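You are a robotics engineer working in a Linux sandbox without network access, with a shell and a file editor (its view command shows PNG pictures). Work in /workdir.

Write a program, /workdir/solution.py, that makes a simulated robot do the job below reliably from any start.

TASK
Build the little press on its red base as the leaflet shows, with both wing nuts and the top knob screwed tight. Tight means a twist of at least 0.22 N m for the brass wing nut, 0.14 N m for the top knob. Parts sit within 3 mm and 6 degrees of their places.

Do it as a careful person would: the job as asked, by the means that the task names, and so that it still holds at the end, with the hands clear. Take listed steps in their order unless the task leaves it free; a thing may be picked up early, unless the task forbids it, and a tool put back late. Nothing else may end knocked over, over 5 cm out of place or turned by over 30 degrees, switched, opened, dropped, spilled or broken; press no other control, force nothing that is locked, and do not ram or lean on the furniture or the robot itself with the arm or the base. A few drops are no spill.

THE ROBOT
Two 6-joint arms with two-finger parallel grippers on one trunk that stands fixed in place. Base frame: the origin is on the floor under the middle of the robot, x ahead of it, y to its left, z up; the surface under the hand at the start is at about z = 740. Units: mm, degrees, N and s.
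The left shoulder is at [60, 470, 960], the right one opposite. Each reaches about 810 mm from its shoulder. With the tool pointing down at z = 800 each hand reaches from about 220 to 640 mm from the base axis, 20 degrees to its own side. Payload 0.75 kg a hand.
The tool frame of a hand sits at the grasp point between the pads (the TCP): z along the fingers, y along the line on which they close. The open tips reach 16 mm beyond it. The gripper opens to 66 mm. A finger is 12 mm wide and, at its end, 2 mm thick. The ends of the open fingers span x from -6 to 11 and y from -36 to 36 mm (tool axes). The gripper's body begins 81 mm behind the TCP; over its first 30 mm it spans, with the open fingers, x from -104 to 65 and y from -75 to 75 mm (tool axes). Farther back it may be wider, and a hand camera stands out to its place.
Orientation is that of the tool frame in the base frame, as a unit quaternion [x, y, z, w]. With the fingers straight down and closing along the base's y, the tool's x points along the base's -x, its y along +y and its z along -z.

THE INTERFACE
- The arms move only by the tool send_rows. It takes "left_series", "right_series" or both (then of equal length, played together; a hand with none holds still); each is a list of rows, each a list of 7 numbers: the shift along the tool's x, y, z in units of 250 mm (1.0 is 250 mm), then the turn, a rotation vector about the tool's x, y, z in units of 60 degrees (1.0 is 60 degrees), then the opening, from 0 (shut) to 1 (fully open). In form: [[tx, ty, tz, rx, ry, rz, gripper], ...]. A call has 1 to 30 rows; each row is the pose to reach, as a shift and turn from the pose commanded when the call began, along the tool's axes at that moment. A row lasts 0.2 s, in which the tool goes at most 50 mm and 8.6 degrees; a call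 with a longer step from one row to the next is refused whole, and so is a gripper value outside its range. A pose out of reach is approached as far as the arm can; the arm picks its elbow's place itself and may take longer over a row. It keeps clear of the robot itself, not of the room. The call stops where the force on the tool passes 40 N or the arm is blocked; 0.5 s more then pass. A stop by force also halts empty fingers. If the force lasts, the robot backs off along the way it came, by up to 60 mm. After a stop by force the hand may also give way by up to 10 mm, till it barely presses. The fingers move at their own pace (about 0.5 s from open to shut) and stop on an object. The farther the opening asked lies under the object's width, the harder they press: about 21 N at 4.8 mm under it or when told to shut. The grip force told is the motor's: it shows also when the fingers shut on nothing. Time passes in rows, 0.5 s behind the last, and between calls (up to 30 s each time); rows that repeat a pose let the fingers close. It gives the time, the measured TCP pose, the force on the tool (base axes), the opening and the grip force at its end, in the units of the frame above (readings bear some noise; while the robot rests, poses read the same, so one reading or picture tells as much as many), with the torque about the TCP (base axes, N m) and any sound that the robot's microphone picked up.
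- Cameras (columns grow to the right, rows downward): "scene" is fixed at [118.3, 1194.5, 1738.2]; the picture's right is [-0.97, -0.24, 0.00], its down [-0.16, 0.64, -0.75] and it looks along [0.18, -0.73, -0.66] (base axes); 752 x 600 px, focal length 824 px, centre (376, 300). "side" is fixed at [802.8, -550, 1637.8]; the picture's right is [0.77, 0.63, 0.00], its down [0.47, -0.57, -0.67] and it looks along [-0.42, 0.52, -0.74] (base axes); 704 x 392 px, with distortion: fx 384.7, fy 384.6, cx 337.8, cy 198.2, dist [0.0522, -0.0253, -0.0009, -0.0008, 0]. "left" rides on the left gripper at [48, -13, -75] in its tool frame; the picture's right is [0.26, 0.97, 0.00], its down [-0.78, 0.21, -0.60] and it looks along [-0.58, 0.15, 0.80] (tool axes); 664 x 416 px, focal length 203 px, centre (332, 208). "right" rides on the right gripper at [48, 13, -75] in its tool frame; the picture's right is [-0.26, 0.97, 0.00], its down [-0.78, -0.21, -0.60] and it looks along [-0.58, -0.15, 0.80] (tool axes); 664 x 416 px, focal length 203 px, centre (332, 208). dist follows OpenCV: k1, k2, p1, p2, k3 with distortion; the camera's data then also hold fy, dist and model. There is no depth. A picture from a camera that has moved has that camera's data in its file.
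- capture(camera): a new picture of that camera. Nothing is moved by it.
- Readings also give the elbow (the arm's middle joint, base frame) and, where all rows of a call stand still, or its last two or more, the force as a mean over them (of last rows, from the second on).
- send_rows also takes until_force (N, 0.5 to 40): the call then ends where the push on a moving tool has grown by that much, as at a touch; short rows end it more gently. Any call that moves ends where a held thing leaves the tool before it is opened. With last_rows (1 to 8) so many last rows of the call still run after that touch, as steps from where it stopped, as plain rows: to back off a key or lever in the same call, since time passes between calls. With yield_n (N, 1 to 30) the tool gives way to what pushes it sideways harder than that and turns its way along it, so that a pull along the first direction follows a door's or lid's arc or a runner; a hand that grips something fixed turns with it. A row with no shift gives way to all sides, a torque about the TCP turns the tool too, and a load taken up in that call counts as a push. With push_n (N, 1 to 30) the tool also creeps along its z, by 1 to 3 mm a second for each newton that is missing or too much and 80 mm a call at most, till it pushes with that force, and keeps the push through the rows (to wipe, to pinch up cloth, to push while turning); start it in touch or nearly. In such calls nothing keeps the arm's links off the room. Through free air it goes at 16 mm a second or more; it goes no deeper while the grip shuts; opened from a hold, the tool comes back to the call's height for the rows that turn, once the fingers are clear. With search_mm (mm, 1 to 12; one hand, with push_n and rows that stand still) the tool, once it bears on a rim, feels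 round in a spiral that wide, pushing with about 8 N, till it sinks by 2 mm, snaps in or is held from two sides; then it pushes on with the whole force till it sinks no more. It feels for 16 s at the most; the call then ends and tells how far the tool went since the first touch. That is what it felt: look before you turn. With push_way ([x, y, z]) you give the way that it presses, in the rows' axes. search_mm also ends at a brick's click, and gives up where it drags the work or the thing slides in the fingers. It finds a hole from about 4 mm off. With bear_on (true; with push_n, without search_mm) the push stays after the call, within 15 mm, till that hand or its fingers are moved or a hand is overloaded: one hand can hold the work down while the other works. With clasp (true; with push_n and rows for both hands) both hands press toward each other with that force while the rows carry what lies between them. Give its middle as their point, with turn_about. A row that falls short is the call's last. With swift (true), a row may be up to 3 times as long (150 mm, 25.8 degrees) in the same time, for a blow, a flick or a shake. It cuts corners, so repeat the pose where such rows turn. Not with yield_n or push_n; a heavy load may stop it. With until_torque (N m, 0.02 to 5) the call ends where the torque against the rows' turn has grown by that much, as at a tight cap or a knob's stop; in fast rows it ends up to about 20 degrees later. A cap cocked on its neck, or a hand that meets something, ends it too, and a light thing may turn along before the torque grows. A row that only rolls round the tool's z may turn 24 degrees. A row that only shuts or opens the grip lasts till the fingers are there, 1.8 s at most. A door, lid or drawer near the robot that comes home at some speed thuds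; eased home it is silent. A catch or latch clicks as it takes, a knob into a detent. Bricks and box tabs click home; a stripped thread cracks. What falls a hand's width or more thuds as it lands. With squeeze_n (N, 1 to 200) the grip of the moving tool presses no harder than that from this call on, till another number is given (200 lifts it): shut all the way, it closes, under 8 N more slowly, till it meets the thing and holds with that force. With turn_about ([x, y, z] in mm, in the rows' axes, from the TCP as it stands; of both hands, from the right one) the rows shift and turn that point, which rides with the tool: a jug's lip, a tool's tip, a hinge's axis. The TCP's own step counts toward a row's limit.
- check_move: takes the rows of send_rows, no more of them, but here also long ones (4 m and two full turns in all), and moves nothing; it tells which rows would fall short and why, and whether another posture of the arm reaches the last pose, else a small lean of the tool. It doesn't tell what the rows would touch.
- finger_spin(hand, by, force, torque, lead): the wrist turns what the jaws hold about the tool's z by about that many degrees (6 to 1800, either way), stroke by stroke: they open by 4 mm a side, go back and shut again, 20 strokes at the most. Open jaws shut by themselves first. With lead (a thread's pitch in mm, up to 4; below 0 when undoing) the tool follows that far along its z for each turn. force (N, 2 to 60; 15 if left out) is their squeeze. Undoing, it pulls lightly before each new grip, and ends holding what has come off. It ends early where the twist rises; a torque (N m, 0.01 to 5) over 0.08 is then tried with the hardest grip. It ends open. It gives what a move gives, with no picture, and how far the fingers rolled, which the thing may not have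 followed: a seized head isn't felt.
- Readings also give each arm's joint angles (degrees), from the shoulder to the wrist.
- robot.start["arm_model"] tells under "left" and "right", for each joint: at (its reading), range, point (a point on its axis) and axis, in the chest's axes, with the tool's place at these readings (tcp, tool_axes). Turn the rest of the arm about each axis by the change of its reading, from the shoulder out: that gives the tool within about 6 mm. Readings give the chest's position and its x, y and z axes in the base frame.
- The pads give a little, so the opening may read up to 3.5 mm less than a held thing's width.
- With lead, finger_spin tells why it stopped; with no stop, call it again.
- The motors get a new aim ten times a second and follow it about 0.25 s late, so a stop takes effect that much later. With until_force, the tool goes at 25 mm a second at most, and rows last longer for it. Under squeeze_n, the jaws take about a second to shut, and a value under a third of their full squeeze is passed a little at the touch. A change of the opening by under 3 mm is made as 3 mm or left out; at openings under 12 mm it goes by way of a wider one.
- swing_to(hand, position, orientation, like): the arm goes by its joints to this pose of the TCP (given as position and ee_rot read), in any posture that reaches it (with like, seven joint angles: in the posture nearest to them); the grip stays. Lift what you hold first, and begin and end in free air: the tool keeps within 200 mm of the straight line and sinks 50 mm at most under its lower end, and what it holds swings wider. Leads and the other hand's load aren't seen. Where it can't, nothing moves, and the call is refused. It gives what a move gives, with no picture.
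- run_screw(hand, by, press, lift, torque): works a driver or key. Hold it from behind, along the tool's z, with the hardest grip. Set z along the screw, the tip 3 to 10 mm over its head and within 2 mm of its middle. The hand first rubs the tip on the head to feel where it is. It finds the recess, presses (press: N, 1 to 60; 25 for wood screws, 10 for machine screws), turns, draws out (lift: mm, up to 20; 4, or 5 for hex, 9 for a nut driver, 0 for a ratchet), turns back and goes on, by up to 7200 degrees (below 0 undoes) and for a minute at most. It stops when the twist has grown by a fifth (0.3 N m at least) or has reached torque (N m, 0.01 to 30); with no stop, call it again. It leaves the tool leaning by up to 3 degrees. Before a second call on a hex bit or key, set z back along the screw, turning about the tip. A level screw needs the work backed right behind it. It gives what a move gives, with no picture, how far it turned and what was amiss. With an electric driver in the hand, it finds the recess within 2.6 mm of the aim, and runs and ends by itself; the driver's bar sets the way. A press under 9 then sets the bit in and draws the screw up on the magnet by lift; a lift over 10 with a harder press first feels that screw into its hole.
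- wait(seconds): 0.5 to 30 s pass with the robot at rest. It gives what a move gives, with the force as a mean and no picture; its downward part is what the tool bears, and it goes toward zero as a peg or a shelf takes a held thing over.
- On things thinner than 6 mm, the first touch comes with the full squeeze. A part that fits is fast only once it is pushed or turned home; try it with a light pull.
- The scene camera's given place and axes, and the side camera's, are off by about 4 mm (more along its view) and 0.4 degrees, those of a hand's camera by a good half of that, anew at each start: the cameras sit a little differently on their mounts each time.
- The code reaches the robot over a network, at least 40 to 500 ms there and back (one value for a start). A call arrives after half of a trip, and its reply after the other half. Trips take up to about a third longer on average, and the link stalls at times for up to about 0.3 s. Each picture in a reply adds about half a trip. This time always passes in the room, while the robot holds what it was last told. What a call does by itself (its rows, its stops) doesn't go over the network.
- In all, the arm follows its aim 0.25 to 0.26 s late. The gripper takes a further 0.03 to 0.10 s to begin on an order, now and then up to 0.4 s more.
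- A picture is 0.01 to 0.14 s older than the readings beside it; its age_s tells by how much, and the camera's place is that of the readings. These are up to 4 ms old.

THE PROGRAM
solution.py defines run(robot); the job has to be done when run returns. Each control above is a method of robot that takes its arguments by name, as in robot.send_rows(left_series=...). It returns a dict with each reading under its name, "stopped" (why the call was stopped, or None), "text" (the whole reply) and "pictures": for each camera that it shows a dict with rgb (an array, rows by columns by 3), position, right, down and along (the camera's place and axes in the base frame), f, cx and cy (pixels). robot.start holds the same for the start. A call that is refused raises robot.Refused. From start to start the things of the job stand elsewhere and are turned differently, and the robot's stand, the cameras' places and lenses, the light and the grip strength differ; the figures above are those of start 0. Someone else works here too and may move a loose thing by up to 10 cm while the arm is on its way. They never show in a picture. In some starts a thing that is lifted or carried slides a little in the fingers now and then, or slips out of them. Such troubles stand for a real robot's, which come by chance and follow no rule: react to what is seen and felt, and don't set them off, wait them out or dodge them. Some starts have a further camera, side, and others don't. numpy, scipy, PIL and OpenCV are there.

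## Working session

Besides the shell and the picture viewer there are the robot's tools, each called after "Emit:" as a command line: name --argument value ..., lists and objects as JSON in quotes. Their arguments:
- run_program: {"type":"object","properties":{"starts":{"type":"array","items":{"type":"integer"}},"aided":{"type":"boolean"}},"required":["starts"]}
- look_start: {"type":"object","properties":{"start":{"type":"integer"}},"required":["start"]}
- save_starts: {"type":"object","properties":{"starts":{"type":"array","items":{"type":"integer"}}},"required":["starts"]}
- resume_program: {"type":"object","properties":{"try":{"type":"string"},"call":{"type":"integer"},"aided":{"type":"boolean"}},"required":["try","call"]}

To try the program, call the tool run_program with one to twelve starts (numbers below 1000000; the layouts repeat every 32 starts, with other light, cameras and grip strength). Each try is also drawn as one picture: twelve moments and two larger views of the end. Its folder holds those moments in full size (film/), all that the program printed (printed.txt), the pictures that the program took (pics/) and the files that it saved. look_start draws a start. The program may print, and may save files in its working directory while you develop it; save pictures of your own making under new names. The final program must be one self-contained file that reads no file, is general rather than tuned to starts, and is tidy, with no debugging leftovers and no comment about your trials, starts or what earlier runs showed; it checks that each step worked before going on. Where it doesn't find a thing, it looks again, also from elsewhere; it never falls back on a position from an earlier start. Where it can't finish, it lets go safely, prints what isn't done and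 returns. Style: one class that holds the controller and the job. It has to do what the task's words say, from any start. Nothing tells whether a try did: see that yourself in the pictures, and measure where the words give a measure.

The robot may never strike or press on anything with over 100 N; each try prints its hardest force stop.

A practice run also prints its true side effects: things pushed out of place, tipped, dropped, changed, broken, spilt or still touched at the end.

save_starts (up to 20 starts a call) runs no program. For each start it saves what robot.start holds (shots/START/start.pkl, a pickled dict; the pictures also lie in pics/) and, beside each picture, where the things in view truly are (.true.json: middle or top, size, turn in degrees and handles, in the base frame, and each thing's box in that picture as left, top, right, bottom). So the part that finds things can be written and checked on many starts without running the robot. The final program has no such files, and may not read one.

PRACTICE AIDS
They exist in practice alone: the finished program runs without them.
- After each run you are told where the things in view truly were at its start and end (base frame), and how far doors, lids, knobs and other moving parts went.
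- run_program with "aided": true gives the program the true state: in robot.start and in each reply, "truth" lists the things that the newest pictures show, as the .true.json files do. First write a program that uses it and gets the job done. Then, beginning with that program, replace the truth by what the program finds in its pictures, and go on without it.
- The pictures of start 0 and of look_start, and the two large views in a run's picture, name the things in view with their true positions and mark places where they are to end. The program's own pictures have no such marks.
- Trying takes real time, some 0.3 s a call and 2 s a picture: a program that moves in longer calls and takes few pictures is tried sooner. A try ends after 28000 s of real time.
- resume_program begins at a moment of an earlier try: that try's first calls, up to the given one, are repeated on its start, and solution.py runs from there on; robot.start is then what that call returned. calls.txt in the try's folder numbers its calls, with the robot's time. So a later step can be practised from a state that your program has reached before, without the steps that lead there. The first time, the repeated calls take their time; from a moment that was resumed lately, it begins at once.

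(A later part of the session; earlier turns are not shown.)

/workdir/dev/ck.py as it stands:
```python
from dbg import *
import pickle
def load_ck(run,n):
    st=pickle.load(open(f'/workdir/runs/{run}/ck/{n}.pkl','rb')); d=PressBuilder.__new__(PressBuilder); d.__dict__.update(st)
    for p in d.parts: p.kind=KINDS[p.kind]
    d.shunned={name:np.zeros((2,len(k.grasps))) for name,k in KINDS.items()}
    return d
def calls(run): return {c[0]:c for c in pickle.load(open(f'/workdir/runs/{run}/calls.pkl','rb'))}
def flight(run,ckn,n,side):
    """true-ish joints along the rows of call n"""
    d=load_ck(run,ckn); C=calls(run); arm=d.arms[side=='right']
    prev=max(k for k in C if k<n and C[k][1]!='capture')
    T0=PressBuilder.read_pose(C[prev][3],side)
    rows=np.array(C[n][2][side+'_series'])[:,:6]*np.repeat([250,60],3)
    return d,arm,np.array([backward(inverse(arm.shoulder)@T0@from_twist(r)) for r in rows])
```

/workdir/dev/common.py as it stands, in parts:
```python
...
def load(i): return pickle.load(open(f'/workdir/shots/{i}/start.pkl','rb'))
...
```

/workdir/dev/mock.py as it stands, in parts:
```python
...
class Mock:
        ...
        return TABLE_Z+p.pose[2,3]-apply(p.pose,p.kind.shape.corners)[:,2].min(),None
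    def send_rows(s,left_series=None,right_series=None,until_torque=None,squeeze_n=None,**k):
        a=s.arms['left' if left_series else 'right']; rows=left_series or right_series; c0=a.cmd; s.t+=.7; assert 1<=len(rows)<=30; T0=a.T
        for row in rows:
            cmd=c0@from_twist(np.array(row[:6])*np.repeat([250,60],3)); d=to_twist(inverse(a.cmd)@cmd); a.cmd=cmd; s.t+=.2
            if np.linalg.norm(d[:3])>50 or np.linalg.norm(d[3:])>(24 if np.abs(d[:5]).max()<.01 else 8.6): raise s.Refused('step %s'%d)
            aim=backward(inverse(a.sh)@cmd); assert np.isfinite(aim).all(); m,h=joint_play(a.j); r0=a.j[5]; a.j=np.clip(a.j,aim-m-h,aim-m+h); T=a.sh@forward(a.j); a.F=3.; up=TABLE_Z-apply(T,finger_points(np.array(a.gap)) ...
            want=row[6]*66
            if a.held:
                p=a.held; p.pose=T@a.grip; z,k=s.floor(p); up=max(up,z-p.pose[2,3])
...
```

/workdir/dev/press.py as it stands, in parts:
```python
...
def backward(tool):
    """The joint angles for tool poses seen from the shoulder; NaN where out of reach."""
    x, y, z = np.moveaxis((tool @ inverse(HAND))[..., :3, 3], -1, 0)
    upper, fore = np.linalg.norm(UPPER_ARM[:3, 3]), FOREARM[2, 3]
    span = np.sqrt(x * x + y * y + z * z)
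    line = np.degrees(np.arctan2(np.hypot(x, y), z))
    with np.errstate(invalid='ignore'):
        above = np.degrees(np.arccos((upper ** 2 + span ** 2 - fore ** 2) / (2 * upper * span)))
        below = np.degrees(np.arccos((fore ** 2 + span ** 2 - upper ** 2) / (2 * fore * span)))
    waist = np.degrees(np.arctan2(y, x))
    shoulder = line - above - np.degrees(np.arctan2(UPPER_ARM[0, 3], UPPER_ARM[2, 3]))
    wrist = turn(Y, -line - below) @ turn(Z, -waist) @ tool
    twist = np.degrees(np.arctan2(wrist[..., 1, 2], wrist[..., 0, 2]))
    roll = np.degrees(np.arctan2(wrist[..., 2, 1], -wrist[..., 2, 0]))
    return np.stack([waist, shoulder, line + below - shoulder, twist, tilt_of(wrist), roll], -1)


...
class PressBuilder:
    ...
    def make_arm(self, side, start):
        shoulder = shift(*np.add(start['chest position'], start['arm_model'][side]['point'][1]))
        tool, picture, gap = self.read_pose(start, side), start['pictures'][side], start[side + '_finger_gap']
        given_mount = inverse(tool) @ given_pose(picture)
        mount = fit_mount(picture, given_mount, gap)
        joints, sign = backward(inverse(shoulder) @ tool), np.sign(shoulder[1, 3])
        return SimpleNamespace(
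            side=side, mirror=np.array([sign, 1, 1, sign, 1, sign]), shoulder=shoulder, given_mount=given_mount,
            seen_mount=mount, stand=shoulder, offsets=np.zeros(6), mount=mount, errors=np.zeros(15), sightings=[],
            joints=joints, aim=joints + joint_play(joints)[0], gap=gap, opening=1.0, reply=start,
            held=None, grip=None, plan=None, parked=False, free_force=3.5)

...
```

```bash
cd /workdir/dev; python - <<'EOF'
from ck import *
import collections,glob,os
keys=collections.Counter()
for f in sorted(glob.glob('/workdir/runs/0[23][0-9]_*/calls.pkl')):
    run=f.split('/')[-2]
    if int(run[:3])<24: continue
    try: C=calls(run)
    except Exception as e: continue
    for c in (C.values() if isinstance(C,dict) else C):
        for k,v in c[3].items():
            keys[k.replace('left','S').replace('right','S')]+=1
            if 'out of reach' in k and (run!='032_start110' or c[0]<104): print(run,c[0],len(c[2].get('left_series') or c[2].get('right_series')),k[:5],v[:130])
print(keys)
from common import load
m=load(0)['arm_model']; print(m['left']['range'],m['right']['range'])
EOF
```

```text
030_start78 432 30 right row 14 (row 14: joint 5 at its end (1 is at the shoulder); short by 6.0 mm and 0.0 degrees)
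032_start110 96 30 left  row 6 (row 6: joint 5 at its end (1 is at the shoulder); short by 6.0 mm and 0.0 degrees)
032_start110 97 14 left  row 1 (row 1: joint 5 at its end (1 is at the shoulder); short by 24.0 mm and 7.0 degrees)
032_start110 99 30 left  row 23 (row 23: joint 6 at its end (1 is at the shoulder); short by 18.0 mm and 7.0 degrees)
032_start110 100 30 left  row 1 (row 1: joint 6 at its end (1 is at the shoulder); short by 20.0 mm and 7.0 degrees)
Counter({'S_position': 58996, 'S_ee_rot': 58996, 'S_contact_force': 58996, 'S_ft_torque': 58996, 'S_finger_gap': 58996, 'S_grasp_force': 58996, 'S_joint angles': 58996, 'S_elbow': 58996, 'stopped': 36041, 'time_s': 29498, 'chest position': 29498, 'chest axes': 29498, "S joints allow a turn about the tool's z of": 29496, 'truth': 15373, 'taken': 6543, 'stops so far': 4652, 'S_mean force': 3566, 'S hand out of reach, approached as far as the arm can': 76, 'stopped in row 4 (S hand)': 55, 'stopped in row 7 (S hand)': 29, 'stopped in row 6 (S hand)': 24, 'stopped in row 11 (S hand)': 21, 'stopped in row 3 (S hand)': 19, 'stopped in row 5 (S hand)': 19, 'stopped in row 1 (S hand)': 19, 'stopped in row 10 (S hand)': 15, 'stopped in row 9 (S hand)': 12, 'stopped in row 2 (S hand)': 12, 'stopped in row 12 (S hand)': 11, 'stopped in row 8 (S hand)': 10, 'stopped in row 13 (S hand)': 5, 'heard': 3, 'stopped in row 15 (S hand)': 3, 'stopped in row 14 (S hand)': 2, 'stopped (S hand)': 2, 'stopped in row 21 (S hand)': 1, 'stopped in row 18 (S hand)': 1, 'stopped in row 17 (S hand)': 1})
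[[-175.0, 175.0], [-104.0, 70.0], [0.0, 0.0], [2.0, 178.0], [-175.0, 175.0], [-105.0, 126.0], [-175.0, 175.0]] [[-175.0, 175.0], [-104.0, 70.0], [0.0, 0.0], [2.0, 178.0], [-175.0, 175.0], [-105.0, 126.0], [-175.0, 175.0]]
```

```bash
cd /workdir && cat dev/src/60_control.py && wc -l dev/src/*.py
```

```text
# ------------------------------------------------------------------ the controller and the job

PARKED = np.array([28.0, -28, 113, 0, 95, 0])
SURVEY = np.array([[-30.0, 15, 80, 0, 100, 0], [-45, 15, 80, 0, 40, -150], [-15, 0, 110, 0, 40, -150],
                   [15, 0, 95, 0, 55, -150]])
ELSEWHERE = np.array([[0, 0, 0, 0, 0, 0], [8, 0, 0, 0, 8, 55], [-6, -12, 16, 0, 5, 110]])
ON_AXIS = np.array([0, 0, 10.0])
TIGHT = {'nut': 0.36, 'knob': 0.28}
MOST_SETBACKS = 24
MOST_MOVES = 70


class PressBuilder:
    """Drives the two arms through the job. A step that does not work raises RuntimeError."""

    def __init__(self, robot):
        self.robot = robot
        self.arms = [self.make_arm(side, robot.start) for side in ('left', 'right')]
        self.cameras = [camera for camera in ('scene', 'side') if camera in robot.start['pictures']]
        self.base = self.leaflet = None
        self.parts, self.mistakes = [], []
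        self.shunned = {name: np.zeros((2, len(kind.grasps))) for name, kind in KINDS.items()}

    # -------------------------------------------------------------- arms and their calibration

    @staticmethod
    def read_pose(reply, side):
        pose = shift(*reply[side + '_position'])
        pose[:3, :3] = Rotation.from_quat(reply[side + '_ee_rot']).as_matrix()
        return pose

    def make_arm(self, side, start):
        shoulder = shift(*np.add(start['chest position'], start['arm_model'][side]['point'][1]))
        tool, picture, gap = self.read_pose(start, side), start['pictures'][side], start[side + '_finger_gap']
        given_mount = inverse(tool) @ given_pose(picture)
        mount = fit_mount(picture, given_mount, gap)
        joints, sign = backward(inverse(shoulder) @ tool), np.sign(shoulder[1, 3])
        return SimpleNamespace(
            side=side, mirror=np.array([sign, 1, 1, sign, 1, sign]), shoulder=shoulder, given_mount=given_mount,
            seen_mount=mount, stand=shoulder, offsets=np.zeros(6), mount=mount, errors=np.zeros(15), sightings=[],
            joints=joints, aim=joints + joint_play(joints)[0], gap=gap, opening=1.0, reply=start,
            held=None, grip=None, plan=None, parked=False, free_force=3.5)

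    def calibrate(self, arm):
        """Fits the joints' zeros, the arm's stand and the camera's turn to all sightings of the base."""
        joints, seen, weights = (np.array(column) for column in zip(*arm.sightings))
        usual = np.array([1.5, 1.5, 1.5, 3, 2, 2, 7, 7, 5, .5, .5, .1, .2, .2, .2])

        def misfit(errors):
            arm.offsets, arm.stand = errors[:6], arm.shoulder @ from_twist(errors[6:12])
            arm.mount = shift(*FINGERTIP) @ from_twist(np.r_[0, 0, 0, errors[12:]]) @ shift(*-FINGERTIP) @ arm.seen_mount
            gaps = to_twist(inverse(self.base) @ tool_pose(arm, joints) @ arm.mount @ seen)
            gaps = np.einsum('nij,nj->ni', weights, gaps)
            return np.r_[(gaps / (1 + np.square(gaps).sum(1, keepdims=True) / 200) ** 0.25).ravel(), errors / usual]

        arm.errors = least_squares(misfit, arm.errors, x_scale=usual, max_nfev=20).x
        misfit(arm.errors)

    def sight_base(self, arm, view):
        """Measures the base in a hand's picture and refines that arm's calibration with it."""
        fit = fit_base_freely(view, self.base, 50 if len(arm.sightings) < 3 else 12)
        if fit.quality > 0.4 and fit.weight > 200:
            seen = inverse(view.pose) @ fit.pose
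            lever = carry_over(inverse(seen))
            doubt = inverse(fit.knowledge + 1e-3 * np.eye(6)) + lever @ spread(.4, .4, .4, .1, .1, .1) @ lever.T
            arm.sightings.append((arm.joints, seen, inverse(np.linalg.cholesky(doubt))))
            self.calibrate(arm)

    def look_round(self, arms, point, distances, leeway):
        """Yields arms with their pictures of a point, from postures as unlike each other as can be."""
        tools = np.array([shift(*point) @ turn(Z, yaw) @ turn(Y, lean) @ DOWN @ shift(-15, 0, -away)
                          for yaw in range(0, 360, 30) for lean in (-40, -25, -10, 10, 25, 40) for away in distances])
        layers = height_map(self.bodies())
        costs = np.array([station_costs(arm, tools, FULL_GAP, 0, layers, leeway) for arm in arms])
        postures = np.array([joints_for(arm, tools) for arm in arms]) * (1, 1, 1, 1, 1, .5)
        apart = np.where(costs < 4, 90 - 12 * costs, -np.inf)
        while np.isfinite(apart.max()):
            number, best = np.unravel_index(apart.argmax(), apart.shape)
            arm, unlike = arms[number], np.linalg.norm(postures[number] - postures[number, best], axis=1)
            apart[number] = np.fmin(apart[number], np.where(unlike > 15, unlike - 12 * costs[number], -np.inf))
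            with suppress(RuntimeError):
                self.set_opening(arm, FULL_GAP)
                self.travel(arm, tools[best])
                yield arm, self.look(arm)

    def calibrate_on_base(self, arm):
        for _, view in islice(self.look_round([arm], apply(self.base, (0, 0, 40)), (205, 245), 22), 10):
            self.sight_base(arm, view)
            if len(arm.sightings) >= 5:
                return
        if len(arm.sightings) < 3:
            raise RuntimeError('the base cannot be made out')

    # -------------------------------------------------------------- moving

    def send(self, arm, aims, hold=0, slow=1, **options):
        """Plays the motors' aims as rows. Returns why the arm stopped short, or None."""
        stride = 28 if arm.held else 45
        steps = [step for start, aim in pairwise([arm.aim, *aims]) for step in paced(start, aim, stride, slow)]
        steps += steps[-1:] * hold
        for first in range(0, len(steps), 30):
            some = np.array(steps[first:first + 30])
            twists = to_twist(inverse(forward(arm.aim)) @ forward(some)) / np.repeat([250, 60], 3)
            rows = [[*map(float, twist), float(arm.opening)] for twist in twists]
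            arm.reply = self.robot.send_rows(**{arm.side + '_series': rows}, **options)
            arm.gap = arm.reply[arm.side + '_finger_gap']
            arm.joints = backward(inverse(arm.shoulder) @ self.read_pose(arm.reply, arm.side))
            arm.aim = arm.joints.copy() if arm.reply['stopped'] else some[-1]
            if arm.held and arm.gap < arm.plan.width / 2:
                self.forget(arm.held)
                arm.held = None
                raise RuntimeError('it slipped out of the fingers')
            if arm.reply['stopped']:
                return arm.reply['stopped']
        return None

    def drive(self, arm, path, free=True, hold=0, slow=1):
        """Takes the joints along a path, leading each by the play that its friction leaves.

        A free arm's miss at the end tells where its motors truly aim. The friction of
        a stretched arm reads as a force, so after a stop such an arm tries again, more slowly.
        """
        middle, half = joint_play(arm.joints)
        side = np.clip((arm.aim - arm.joints - middle) / half, -1, 1)
        aims, legs, postures = [], list(pairwise([arm.joints, *path])), [arm.joints, *path]
        if free and (slow > 1 or arm.held and arm.held.kind.weight) and np.array(postures)[:, 2].min() < 56:
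            postures[1:] = in_turns(postures)
        for last, joints in pairwise(postures):
            side = np.clip(side + 4 * (joints - last), -1, 1)
            middle, half = joint_play(joints)
            aims.append(joints + middle + side * half)
        if self.send(arm, aims, hold, slow):
            if slow > 2 or arm.joints[2] > 65:
                raise RuntimeError('the arm was stopped on its way')
            detours = [np.linalg.norm([a - arm.joints, b - arm.joints, a - b], axis=1) @ (1, 1, -1) for a, b in legs]
            self.drive(arm, path[np.argmin(detours):], free, hold, slow + 1)
        elif free:
            arm.aim = arm.aim + 0.4 * (arm.joints - path[-1])

    def relax(self, arm, **options):
        """Aims the motors at the middle of their play, so that the tool pushes on nothing."""
        for _ in range(2):
            if not self.send(arm, [arm.joints + joint_play(arm.joints)[0]], **options):
                return
        raise RuntimeError('the arm is caught')

    @staticmethod
    def set_opening(arm, gap):
        """Has the fingers go to this gap with the next move."""
        arm.opening = float(np.clip(gap / FULL_GAP, 0, 1))

    def set_gap(self, arm, gap, **options):
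        self.set_opening(arm, gap)
        self.send(arm, [arm.aim], **options)

   197 dev/src/10_head.py
   150 dev/src/20_shapes.py
   223 dev/src/30_vision.py
   139 dev/src/40_room.py
   237 dev/src/50_plan.py
   171 dev/src/55_find.py
   155 dev/src/60_control.py
   498 dev/src/65_hands.py
   300 dev/src/70_job.py
  2070 total
```

```bash
cd /workdir && cat dev/src/10_head.py dev/src/40_room.py
```

```text
"""Builds the little press on its red base.

Each arm is calibrated against the base with its hand camera. Every part is found
by its colours, measured by fitting a model of it to the edges in a picture, carried
(by way of the table where one grip cannot do it) and guided home by sight.
Lengths are in mm and angles in degrees; a pose is a 4 x 4 matrix.
"""
from contextlib import suppress
from functools import cache
from itertools import chain, islice, pairwise
from types import SimpleNamespace

import cv2
import numpy as np
from scipy.optimize import least_squares
from scipy.spatial import ConvexHull, cKDTree
from scipy.spatial.transform import Rotation

X, Y, Z = range(3)
TABLE_Z = 740.0


# ------------------------------------------------------------------ poses

def shift(x=0.0, y=0.0, z=0.0):
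    offset = np.stack(np.broadcast_arrays(x, y, z), -1)
    pose = np.tile(np.eye(4), offset.shape[:-1] + (1, 1))
    pose[..., :3, 3] = offset
    return pose


def turn(axis, degrees):
    angle = np.radians(degrees)
    i, j = (axis + 1) % 3, (axis + 2) % 3
    pose = np.tile(np.eye(4), np.shape(angle) + (1, 1))
    pose[..., i, i] = pose[..., j, j] = np.cos(angle)
    pose[..., j, i] = np.sin(angle)
    pose[..., i, j] = -np.sin(angle)
    return pose


def inverse(pose):
    return np.linalg.inv(pose)


def apply(pose, points):
    return np.asarray(points, float) @ np.swapaxes(pose[..., :3, :3], -1, -2) + (
        pose[:3, 3] if pose.ndim == 2 else pose[..., None, :3, 3])


def from_twist(twist):
    """The pose for a shift and a rotation vector."""
    pose = shift(*twist[:3])
    pose[:3, :3] = Rotation.from_rotvec(twist[3:], degrees=True).as_matrix()
    return pose


def to_twist(pose):
    spin = Rotation.from_matrix(pose[..., :3, :3]).as_rotvec(degrees=True)
    return np.concatenate([pose[..., :3, 3], spin], -1)


def from_axes(position, axes):
    pose = shift(*position)
    pose[:3, :3] = Rotation.from_matrix(np.transpose(axes)).as_matrix()
    return pose


def carry_over(pose):
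    """The matrix that takes twists from the frame at pose into the frame it is given in."""
    axes = pose[:3, :3]
    lever = np.radians(np.cross(pose[:3, 3], axes.T).T)
    return np.block([[axes, lever], [np.zeros((3, 3)), axes]])


def spread(*sigmas):
    return np.diag(np.square(np.array(sigmas, float)))


def yaw_of(pose):
    return np.degrees(np.arctan2(pose[1, 0], pose[0, 0]))


def tilt_of(pose):
    return np.degrees(np.arccos(np.clip(pose[..., 2, 2], -1, 1)))


def wrap(degrees, period=360):
    return (degrees + period / 2) % period - period / 2


def ramp(value, low, high):
    return np.clip((value - low) / (high - low), 0, 1)


# ------------------------------------------------------------------ the arms

DOWN = turn(Y, 180)
UPPER_ARM = shift(60, 0, 300)
FOREARM = shift(z=300)
HAND = shift(z=200)
FULL_GAP = 66.0
FINGERTIP = np.array([3.6, 0.0, 16.0])
CAMERA = np.array([48.0, 0.0, -75.0])
JOINT_LOW = np.array([-120, -95, 31, -120, 14, -170])
JOINT_HIGH = np.array([120, 64.5, 165, 120, 121, 170])
MOST_STRAIN = 13.3


def link_poses(joints):
    """Upper arm, forearm and tool, seen from the shoulder."""
    waist, shoulder, elbow, twist, pitch, roll = np.moveaxis(joints, -1, 0)
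    upper = turn(Z, waist) @ turn(Y, shoulder)
    fore = upper @ UPPER_ARM @ turn(Y, elbow)
    return upper, fore, fore @ FOREARM @ turn(Z, twist) @ turn(Y, pitch) @ turn(Z, roll) @ HAND


def forward(joints):
    return link_poses(joints)[2]


def backward(tool):
    """The joint angles for tool poses seen from the shoulder; NaN where out of reach."""
    x, y, z = np.moveaxis((tool @ inverse(HAND))[..., :3, 3], -1, 0)
    upper, fore = np.linalg.norm(UPPER_ARM[:3, 3]), FOREARM[2, 3]
    span = np.sqrt(x * x + y * y + z * z)
    line = np.degrees(np.arctan2(np.hypot(x, y), z))
    with np.errstate(invalid='ignore'):
        above = np.degrees(np.arccos((upper ** 2 + span ** 2 - fore ** 2) / (2 * upper * span)))
        below = np.degrees(np.arccos((fore ** 2 + span ** 2 - upper ** 2) / (2 * fore * span)))
    waist = np.degrees(np.arctan2(y, x))
    shoulder = line - above - np.degrees(np.arctan2(UPPER_ARM[0, 3], UPPER_ARM[2, 3]))
    wrist = turn(Y, -line - below) @ turn(Z, -waist) @ tool
    twist = np.degrees(np.arctan2(wrist[..., 1, 2], wrist[..., 0, 2]))
    roll = np.degrees(np.arctan2(wrist[..., 2, 1], -wrist[..., 2, 0]))
    return np.stack([waist, shoulder, line + below - shoulder, twist, tilt_of(wrist), roll], -1)


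def room_in_joints(joints):
    """Degrees left to the nearest joint limit; below zero where the posture is not to be had."""
    room = np.minimum(joints - JOINT_LOW, JOINT_HIGH - joints).min(-1)
    return np.nan_to_num(room, nan=-99.0)


def joint_play(joints):
    """By how much each motor's aim leads its joint: the middle and half the width of that band."""
    upper, fore, tool = link_poses(joints)
    elbow, wrist = fore[:3, 3], (fore @ FOREARM)[:3, 3]
    weights = [(0.7 * elbow, 7.8), ((elbow + wrist) / 2, 9.8), (0.6 * wrist + 0.4 * tool[:3, 3], 9.8)]
    pitch_axis = (fore @ turn(Z, joints[3]))[:3, Y]
    hinges = [(0, np.zeros(3), upper[:3, Y]), (1, elbow, upper[:3, Y]),
              (2, wrist, fore[:3, Z]), (2, wrist, pitch_axis)]
    load = np.zeros(6)
    load[1:5] = [sum(np.cross(at - pivot, (0, 0, -weight)) @ axis for at, weight in weights[first:]) / 1000
                 for first, pivot, axis in hinges]
    middle = -np.array([0, 0.12, 0.11, 0.9, 0.3, 0]) * load
    half = np.array([0.13, 0.15, 0.1, 0.13, 0.25, 0.12]) + np.array([0, 0.07, 0.1, 0.3, 0.1, 0]) * np.abs(load)
    return middle, half


def strain(joints, load):
    """The torque, in N m, that the arm's weight and a load at the tool put on the shoulder."""
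    _, fore, tool = link_poses(joints)
    elbow, wrist, tip = (np.hypot(pose[..., X, 3], pose[..., Y, 3]) for pose in (fore, fore @ FOREARM, tool))
    return (10.4 * elbow + 10.8 * wrist + (3.9 + load) * tip) / 1000


def in_turns(path):
    """The postures after the first of a path on which shoulder and elbow take turns to draw a stretched arm in.

    Together their friction would read as a force at the tool, and stop it.
    """
    for start, end in pairwise(path):
        for low, high in pairwise(np.linspace(start, end, int(abs(end[2] - start[2]) / 6) + 2)):
            if high[1] < low[1] and low[2] - 1 < high[2] and low[2] < 56:
                for shoulder, elbow, like in ((low[1], low[2] - .6, low), (high[1] - .5, low[2] - 1, high),
                                              (high[1], low[2] - 1, high)):
                    wrist = forward(np.r_[like[0], shoulder, elbow, like[3:]]) @ inverse(HAND)
                    wrist[:3, :3] = forward(like)[:3, :3]
                    yield backward(wrist @ HAND)
            yield high


def paced(start, aim, stride, slow):
    """The motors' aims for the rows from start to aim: slower at both ends, and where the arm is stretched."""
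    fine = np.linspace(start, aim, 61)
    poses = forward(fine)
    steps = np.linalg.norm(to_twist(inverse(poses[:-1]) @ poses[1:]).reshape(-1, 2, 3), axis=2)
    needs = (steps / (stride, 22 if np.allclose(aim[:5], start[:5]) else 8)).max(1)
    bends = np.abs(np.diff(fine[:, 2])) / np.interp(fine[1:, 2], (30, 60, 90), (1.5, 4, 12))
    clock = np.r_[0, np.cumsum(slow * np.maximum(needs, bends) + 1e-6)]
    ticks = np.linspace(0, clock[-1], int(clock[-1]) + 2)[1:]
    if len(ticks) > 2:
        ticks = np.sort(np.r_[ticks, ticks[0] / 3, ticks[-1] - ticks[0] / 3])
    return [start + (aim - start) * share for share in np.interp(ticks, clock, np.linspace(0, 1, 61))]


# ------------------------------------------------------------------ room to move

MAP_CORNER, MAP_CELL, MAP_SIZE = np.array([100, -900]), 2, (450, 900)
MARGINS = np.array([0, 2, 4, 6, 8, 10, 12, 14, 16, 18, 22, 26, 32])
THICK = 10
ROBOT_STAND = [box(0, 175, -680, 680, 0, 835), rod(95, 0, 1000, x=60, y=470), rod(95, 0, 1000, x=60, y=-470)]


def height_map(bodies):
    """For each of the margins, the height above which a point keeps that far from all bodies."""
    heights = np.full(MAP_SIZE, TABLE_Z - 7, np.float32)
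    pieces = ROBOT_STAND + [apply(pose, piece) for shape, pose in bodies for piece in shape.pieces]
    for corners in sorted(pieces, key=lambda corners: corners[:, 2].max()):
        cells = ((corners[:, :2] - MAP_CORNER) / MAP_CELL)[:, ::-1]
        cv2.fillConvexPoly(heights, cv2.convexHull((cells * 16).round().astype(np.int32)),
                           float(corners[:, 2].max()), shift=4)
    heights, layers = heights.round().astype(np.int16), []
    for step in range(MARGINS[-1] // MAP_CELL + 1):
        if step * MAP_CELL in MARGINS:
            layers.append(heights.ravel() + step * MAP_CELL)
        element = cv2.MORPH_RECT if step % 5 in (1, 3) else cv2.MORPH_CROSS
        heights = cv2.dilate(heights, cv2.getStructuringElement(element, (3, 3)))
    return np.array(layers)


def clearance(layers, poses, points):
    """How far the points keep from the bodies, in each of the poses; -2 if they meet one."""
    rows = (shift(*MAP_CELL / 2 - MAP_CORNER) @ poses)[:, :3] / [[MAP_CELL], [MAP_CELL], [1]]
    places = rows.reshape(-1, 4).astype(np.float32) @ np.insert(points, 3, 1, 1).T.astype(np.float32)
    x, y, z = places.astype(np.int32).reshape(len(poses), 3, -1).transpose(1, 0, 2)
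    cells = x * MAP_SIZE[1] + y
    near = z < layers[-1].take(cells, mode='clip')
    clear = np.full(cells.shape, len(MARGINS), np.int8)
    clear[near] = (z[near] >= layers.take(cells[near], 1, mode='clip')).sum(0, dtype=np.int8)
    return np.r_[-2, MARGINS][clear.min(1)]


def thinned(points, step):
    return points[np.unique((points / step).round(), axis=0, return_index=True)[1]]


def thick_points(*bounds):
    """Points whose balls of radius THICK cover the surface of a box."""
    bounds = np.reshape(bounds, (3, 2)) + (THICK, -THICK)
    axes = [np.linspace(low, high, int(np.ceil((high - low) / (1.5 * THICK))) + 1) for low, high in bounds]
    points = np.stack(np.meshgrid(*axes), -1).reshape(-1, 3)
    return points[(points[:, :, None] == bounds).any((1, 2))]


ONE_FINGER = make_shape(finger_pieces(0)[:2], 5).points
ONE_FINGER = np.vstack([thinned(ONE_FINGER, 6), box(-1.25, 8.5, 0, 1.6, 16, 16)[::2]])
HAND_BODY = np.vstack([thick_points(-48, 23, -79, 79, -105, -72), thick_points(13, 69, -30, 30, -99, -64),
                       thick_points(-114, -38, -26, 26, -138, -88), thick_points(-40, 36, -36, 36, -235, -110)])
FOREARM_BODY = thick_points(22, 42, -42, 42, 50, 340)


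def finger_points(gap):
    finger = ONE_FINGER + (0, gap / 2, 0)
    return np.vstack([finger, finger * (1, -1, 1)])


def arm_clearance(arm, joints, points, layers):
    """The clearance of forearm, hand and the points that ride with the tool, for each posture."""
    _, fore, tool = arm.stand @ np.array(link_poses(joints + arm.offsets))
    body = np.minimum(clearance(layers, tool, HAND_BODY), clearance(layers, fore, FOREARM_BODY))
    return np.minimum(clearance(layers, tool, points), body - THICK)


def tool_pose(arm, joints=None):
    return arm.stand @ forward((arm.joints if joints is None else joints) + arm.offsets)


def joints_for(arm, tool):
    return backward(inverse(arm.stand) @ tool) - arm.offsets


def facing(arm, point):
    """The upright frame at a point whose x leads away from the arm's shoulder."""
    x, y, _ = point - arm.shoulder[:3, 3]
    return shift(*point) @ turn(Z, np.degrees(np.arctan2(y, x)))


def straight(arm, start, goal):
    """The postures along a straight line between two tool poses."""
    way, spin = goal[:3, 3] - start[:3, 3], to_twist(inverse(start) @ goal)[3:]
    count = int(max(np.linalg.norm(way) / 25, np.linalg.norm(spin) / 7)) + 1
    poses = [shift(*way * k) @ start @ from_twist(np.r_[0, 0, 0, spin * k]) for k in np.arange(1, count + 1) / count]
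    path = joints_for(arm, np.array(poses))
    if room_in_joints(path).min() < -14:
        raise RuntimeError('out of reach')
    return path


def find_path(arm, goal, points, layers):
    """Postures that lead from where the arm is to the goal posture through free air, or None."""
    def near(joints):
        tool = tool_pose(arm, joints)
        inward = (arm.shoulder[:3, 3] - tool[:3, 3]) * (1, 1, 0)
        inward /= np.linalg.norm(inward)
        tools = [shift(*inward * back + (0, 0, up)) @ tool for up in (25, 60, 110, 170) for back in (0, 50, 130)]
        drawn_in = [(joints[0], *posture, joints[5]) for posture in ((-20, 105, 0, 90), (-5, 85, 0, 65))]
        postures = np.vstack([joints_for(arm, np.array(tools)), drawn_in])
        return [joints, *postures[room_in_joints(postures) > -7]]

    def length(a, b):
        return np.linalg.norm((a - b) * (9, 9, 7, 4, 4, 1.5))

    @cache
    def cost(a, b):
        span = length(nodes[a], nodes[b])
        postures = np.linspace(nodes[a], nodes[b], int(span / 12) + 2)
        clear = arm_clearance(arm, postures[1:], points, layers)
        steps, tools = np.diff(tool_pose(arm, postures)[:, :3, 3], axis=0), tool_pose(arm, postures[1:])
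        sideways = np.hypot(*steps[:, :2].T) / (np.linalg.norm(steps, axis=1) + 1e-6)
        aside = np.min([np.linalg.norm(tools[:, :2, 3] - end[:2, 3], axis=1) for end in ends], 0)
        low = np.maximum(TABLE_Z + 100 - apply(tools, points)[..., 2].min(1), 0) * (aside > 60)
        awkward = np.square(22 - clear) / 8 + 60 * sideways * ramp(clear, 14, 4) + low / 15 + 1e3 * (clear < 0)
        if arm.held:
            awkward += np.square(np.maximum(min(map(tilt_of, ends)) - tilt_of(tools), 0) / 12)
            awkward += np.maximum(tools[:, 2, 3] - TABLE_Z - 220, 0) / 60
        return span + 60 * (span > 0) + span * awkward.mean()

    ends = tool_pose(arm), tool_pose(arm, goal)
    nodes = near(arm.joints)
    middle = len(nodes)
    nodes += near(goal)
    routes = [(0, a, b, middle) for a in range(middle) for b in range(middle, len(nodes))]
    best, least = None, np.inf
    for span, route in sorted((sum(length(nodes[a], nodes[b]) for a, b in pairwise(route)), route) for route in routes):
        if span >= least:
            break
        total = 0
        for a, b in pairwise(route):
            total += cost(a, b) if total < least else 0
        if total < least:
            best, least = route, total
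    return [nodes[b] for a, b in pairwise(best) if a != b] if least < 4e4 else None
```

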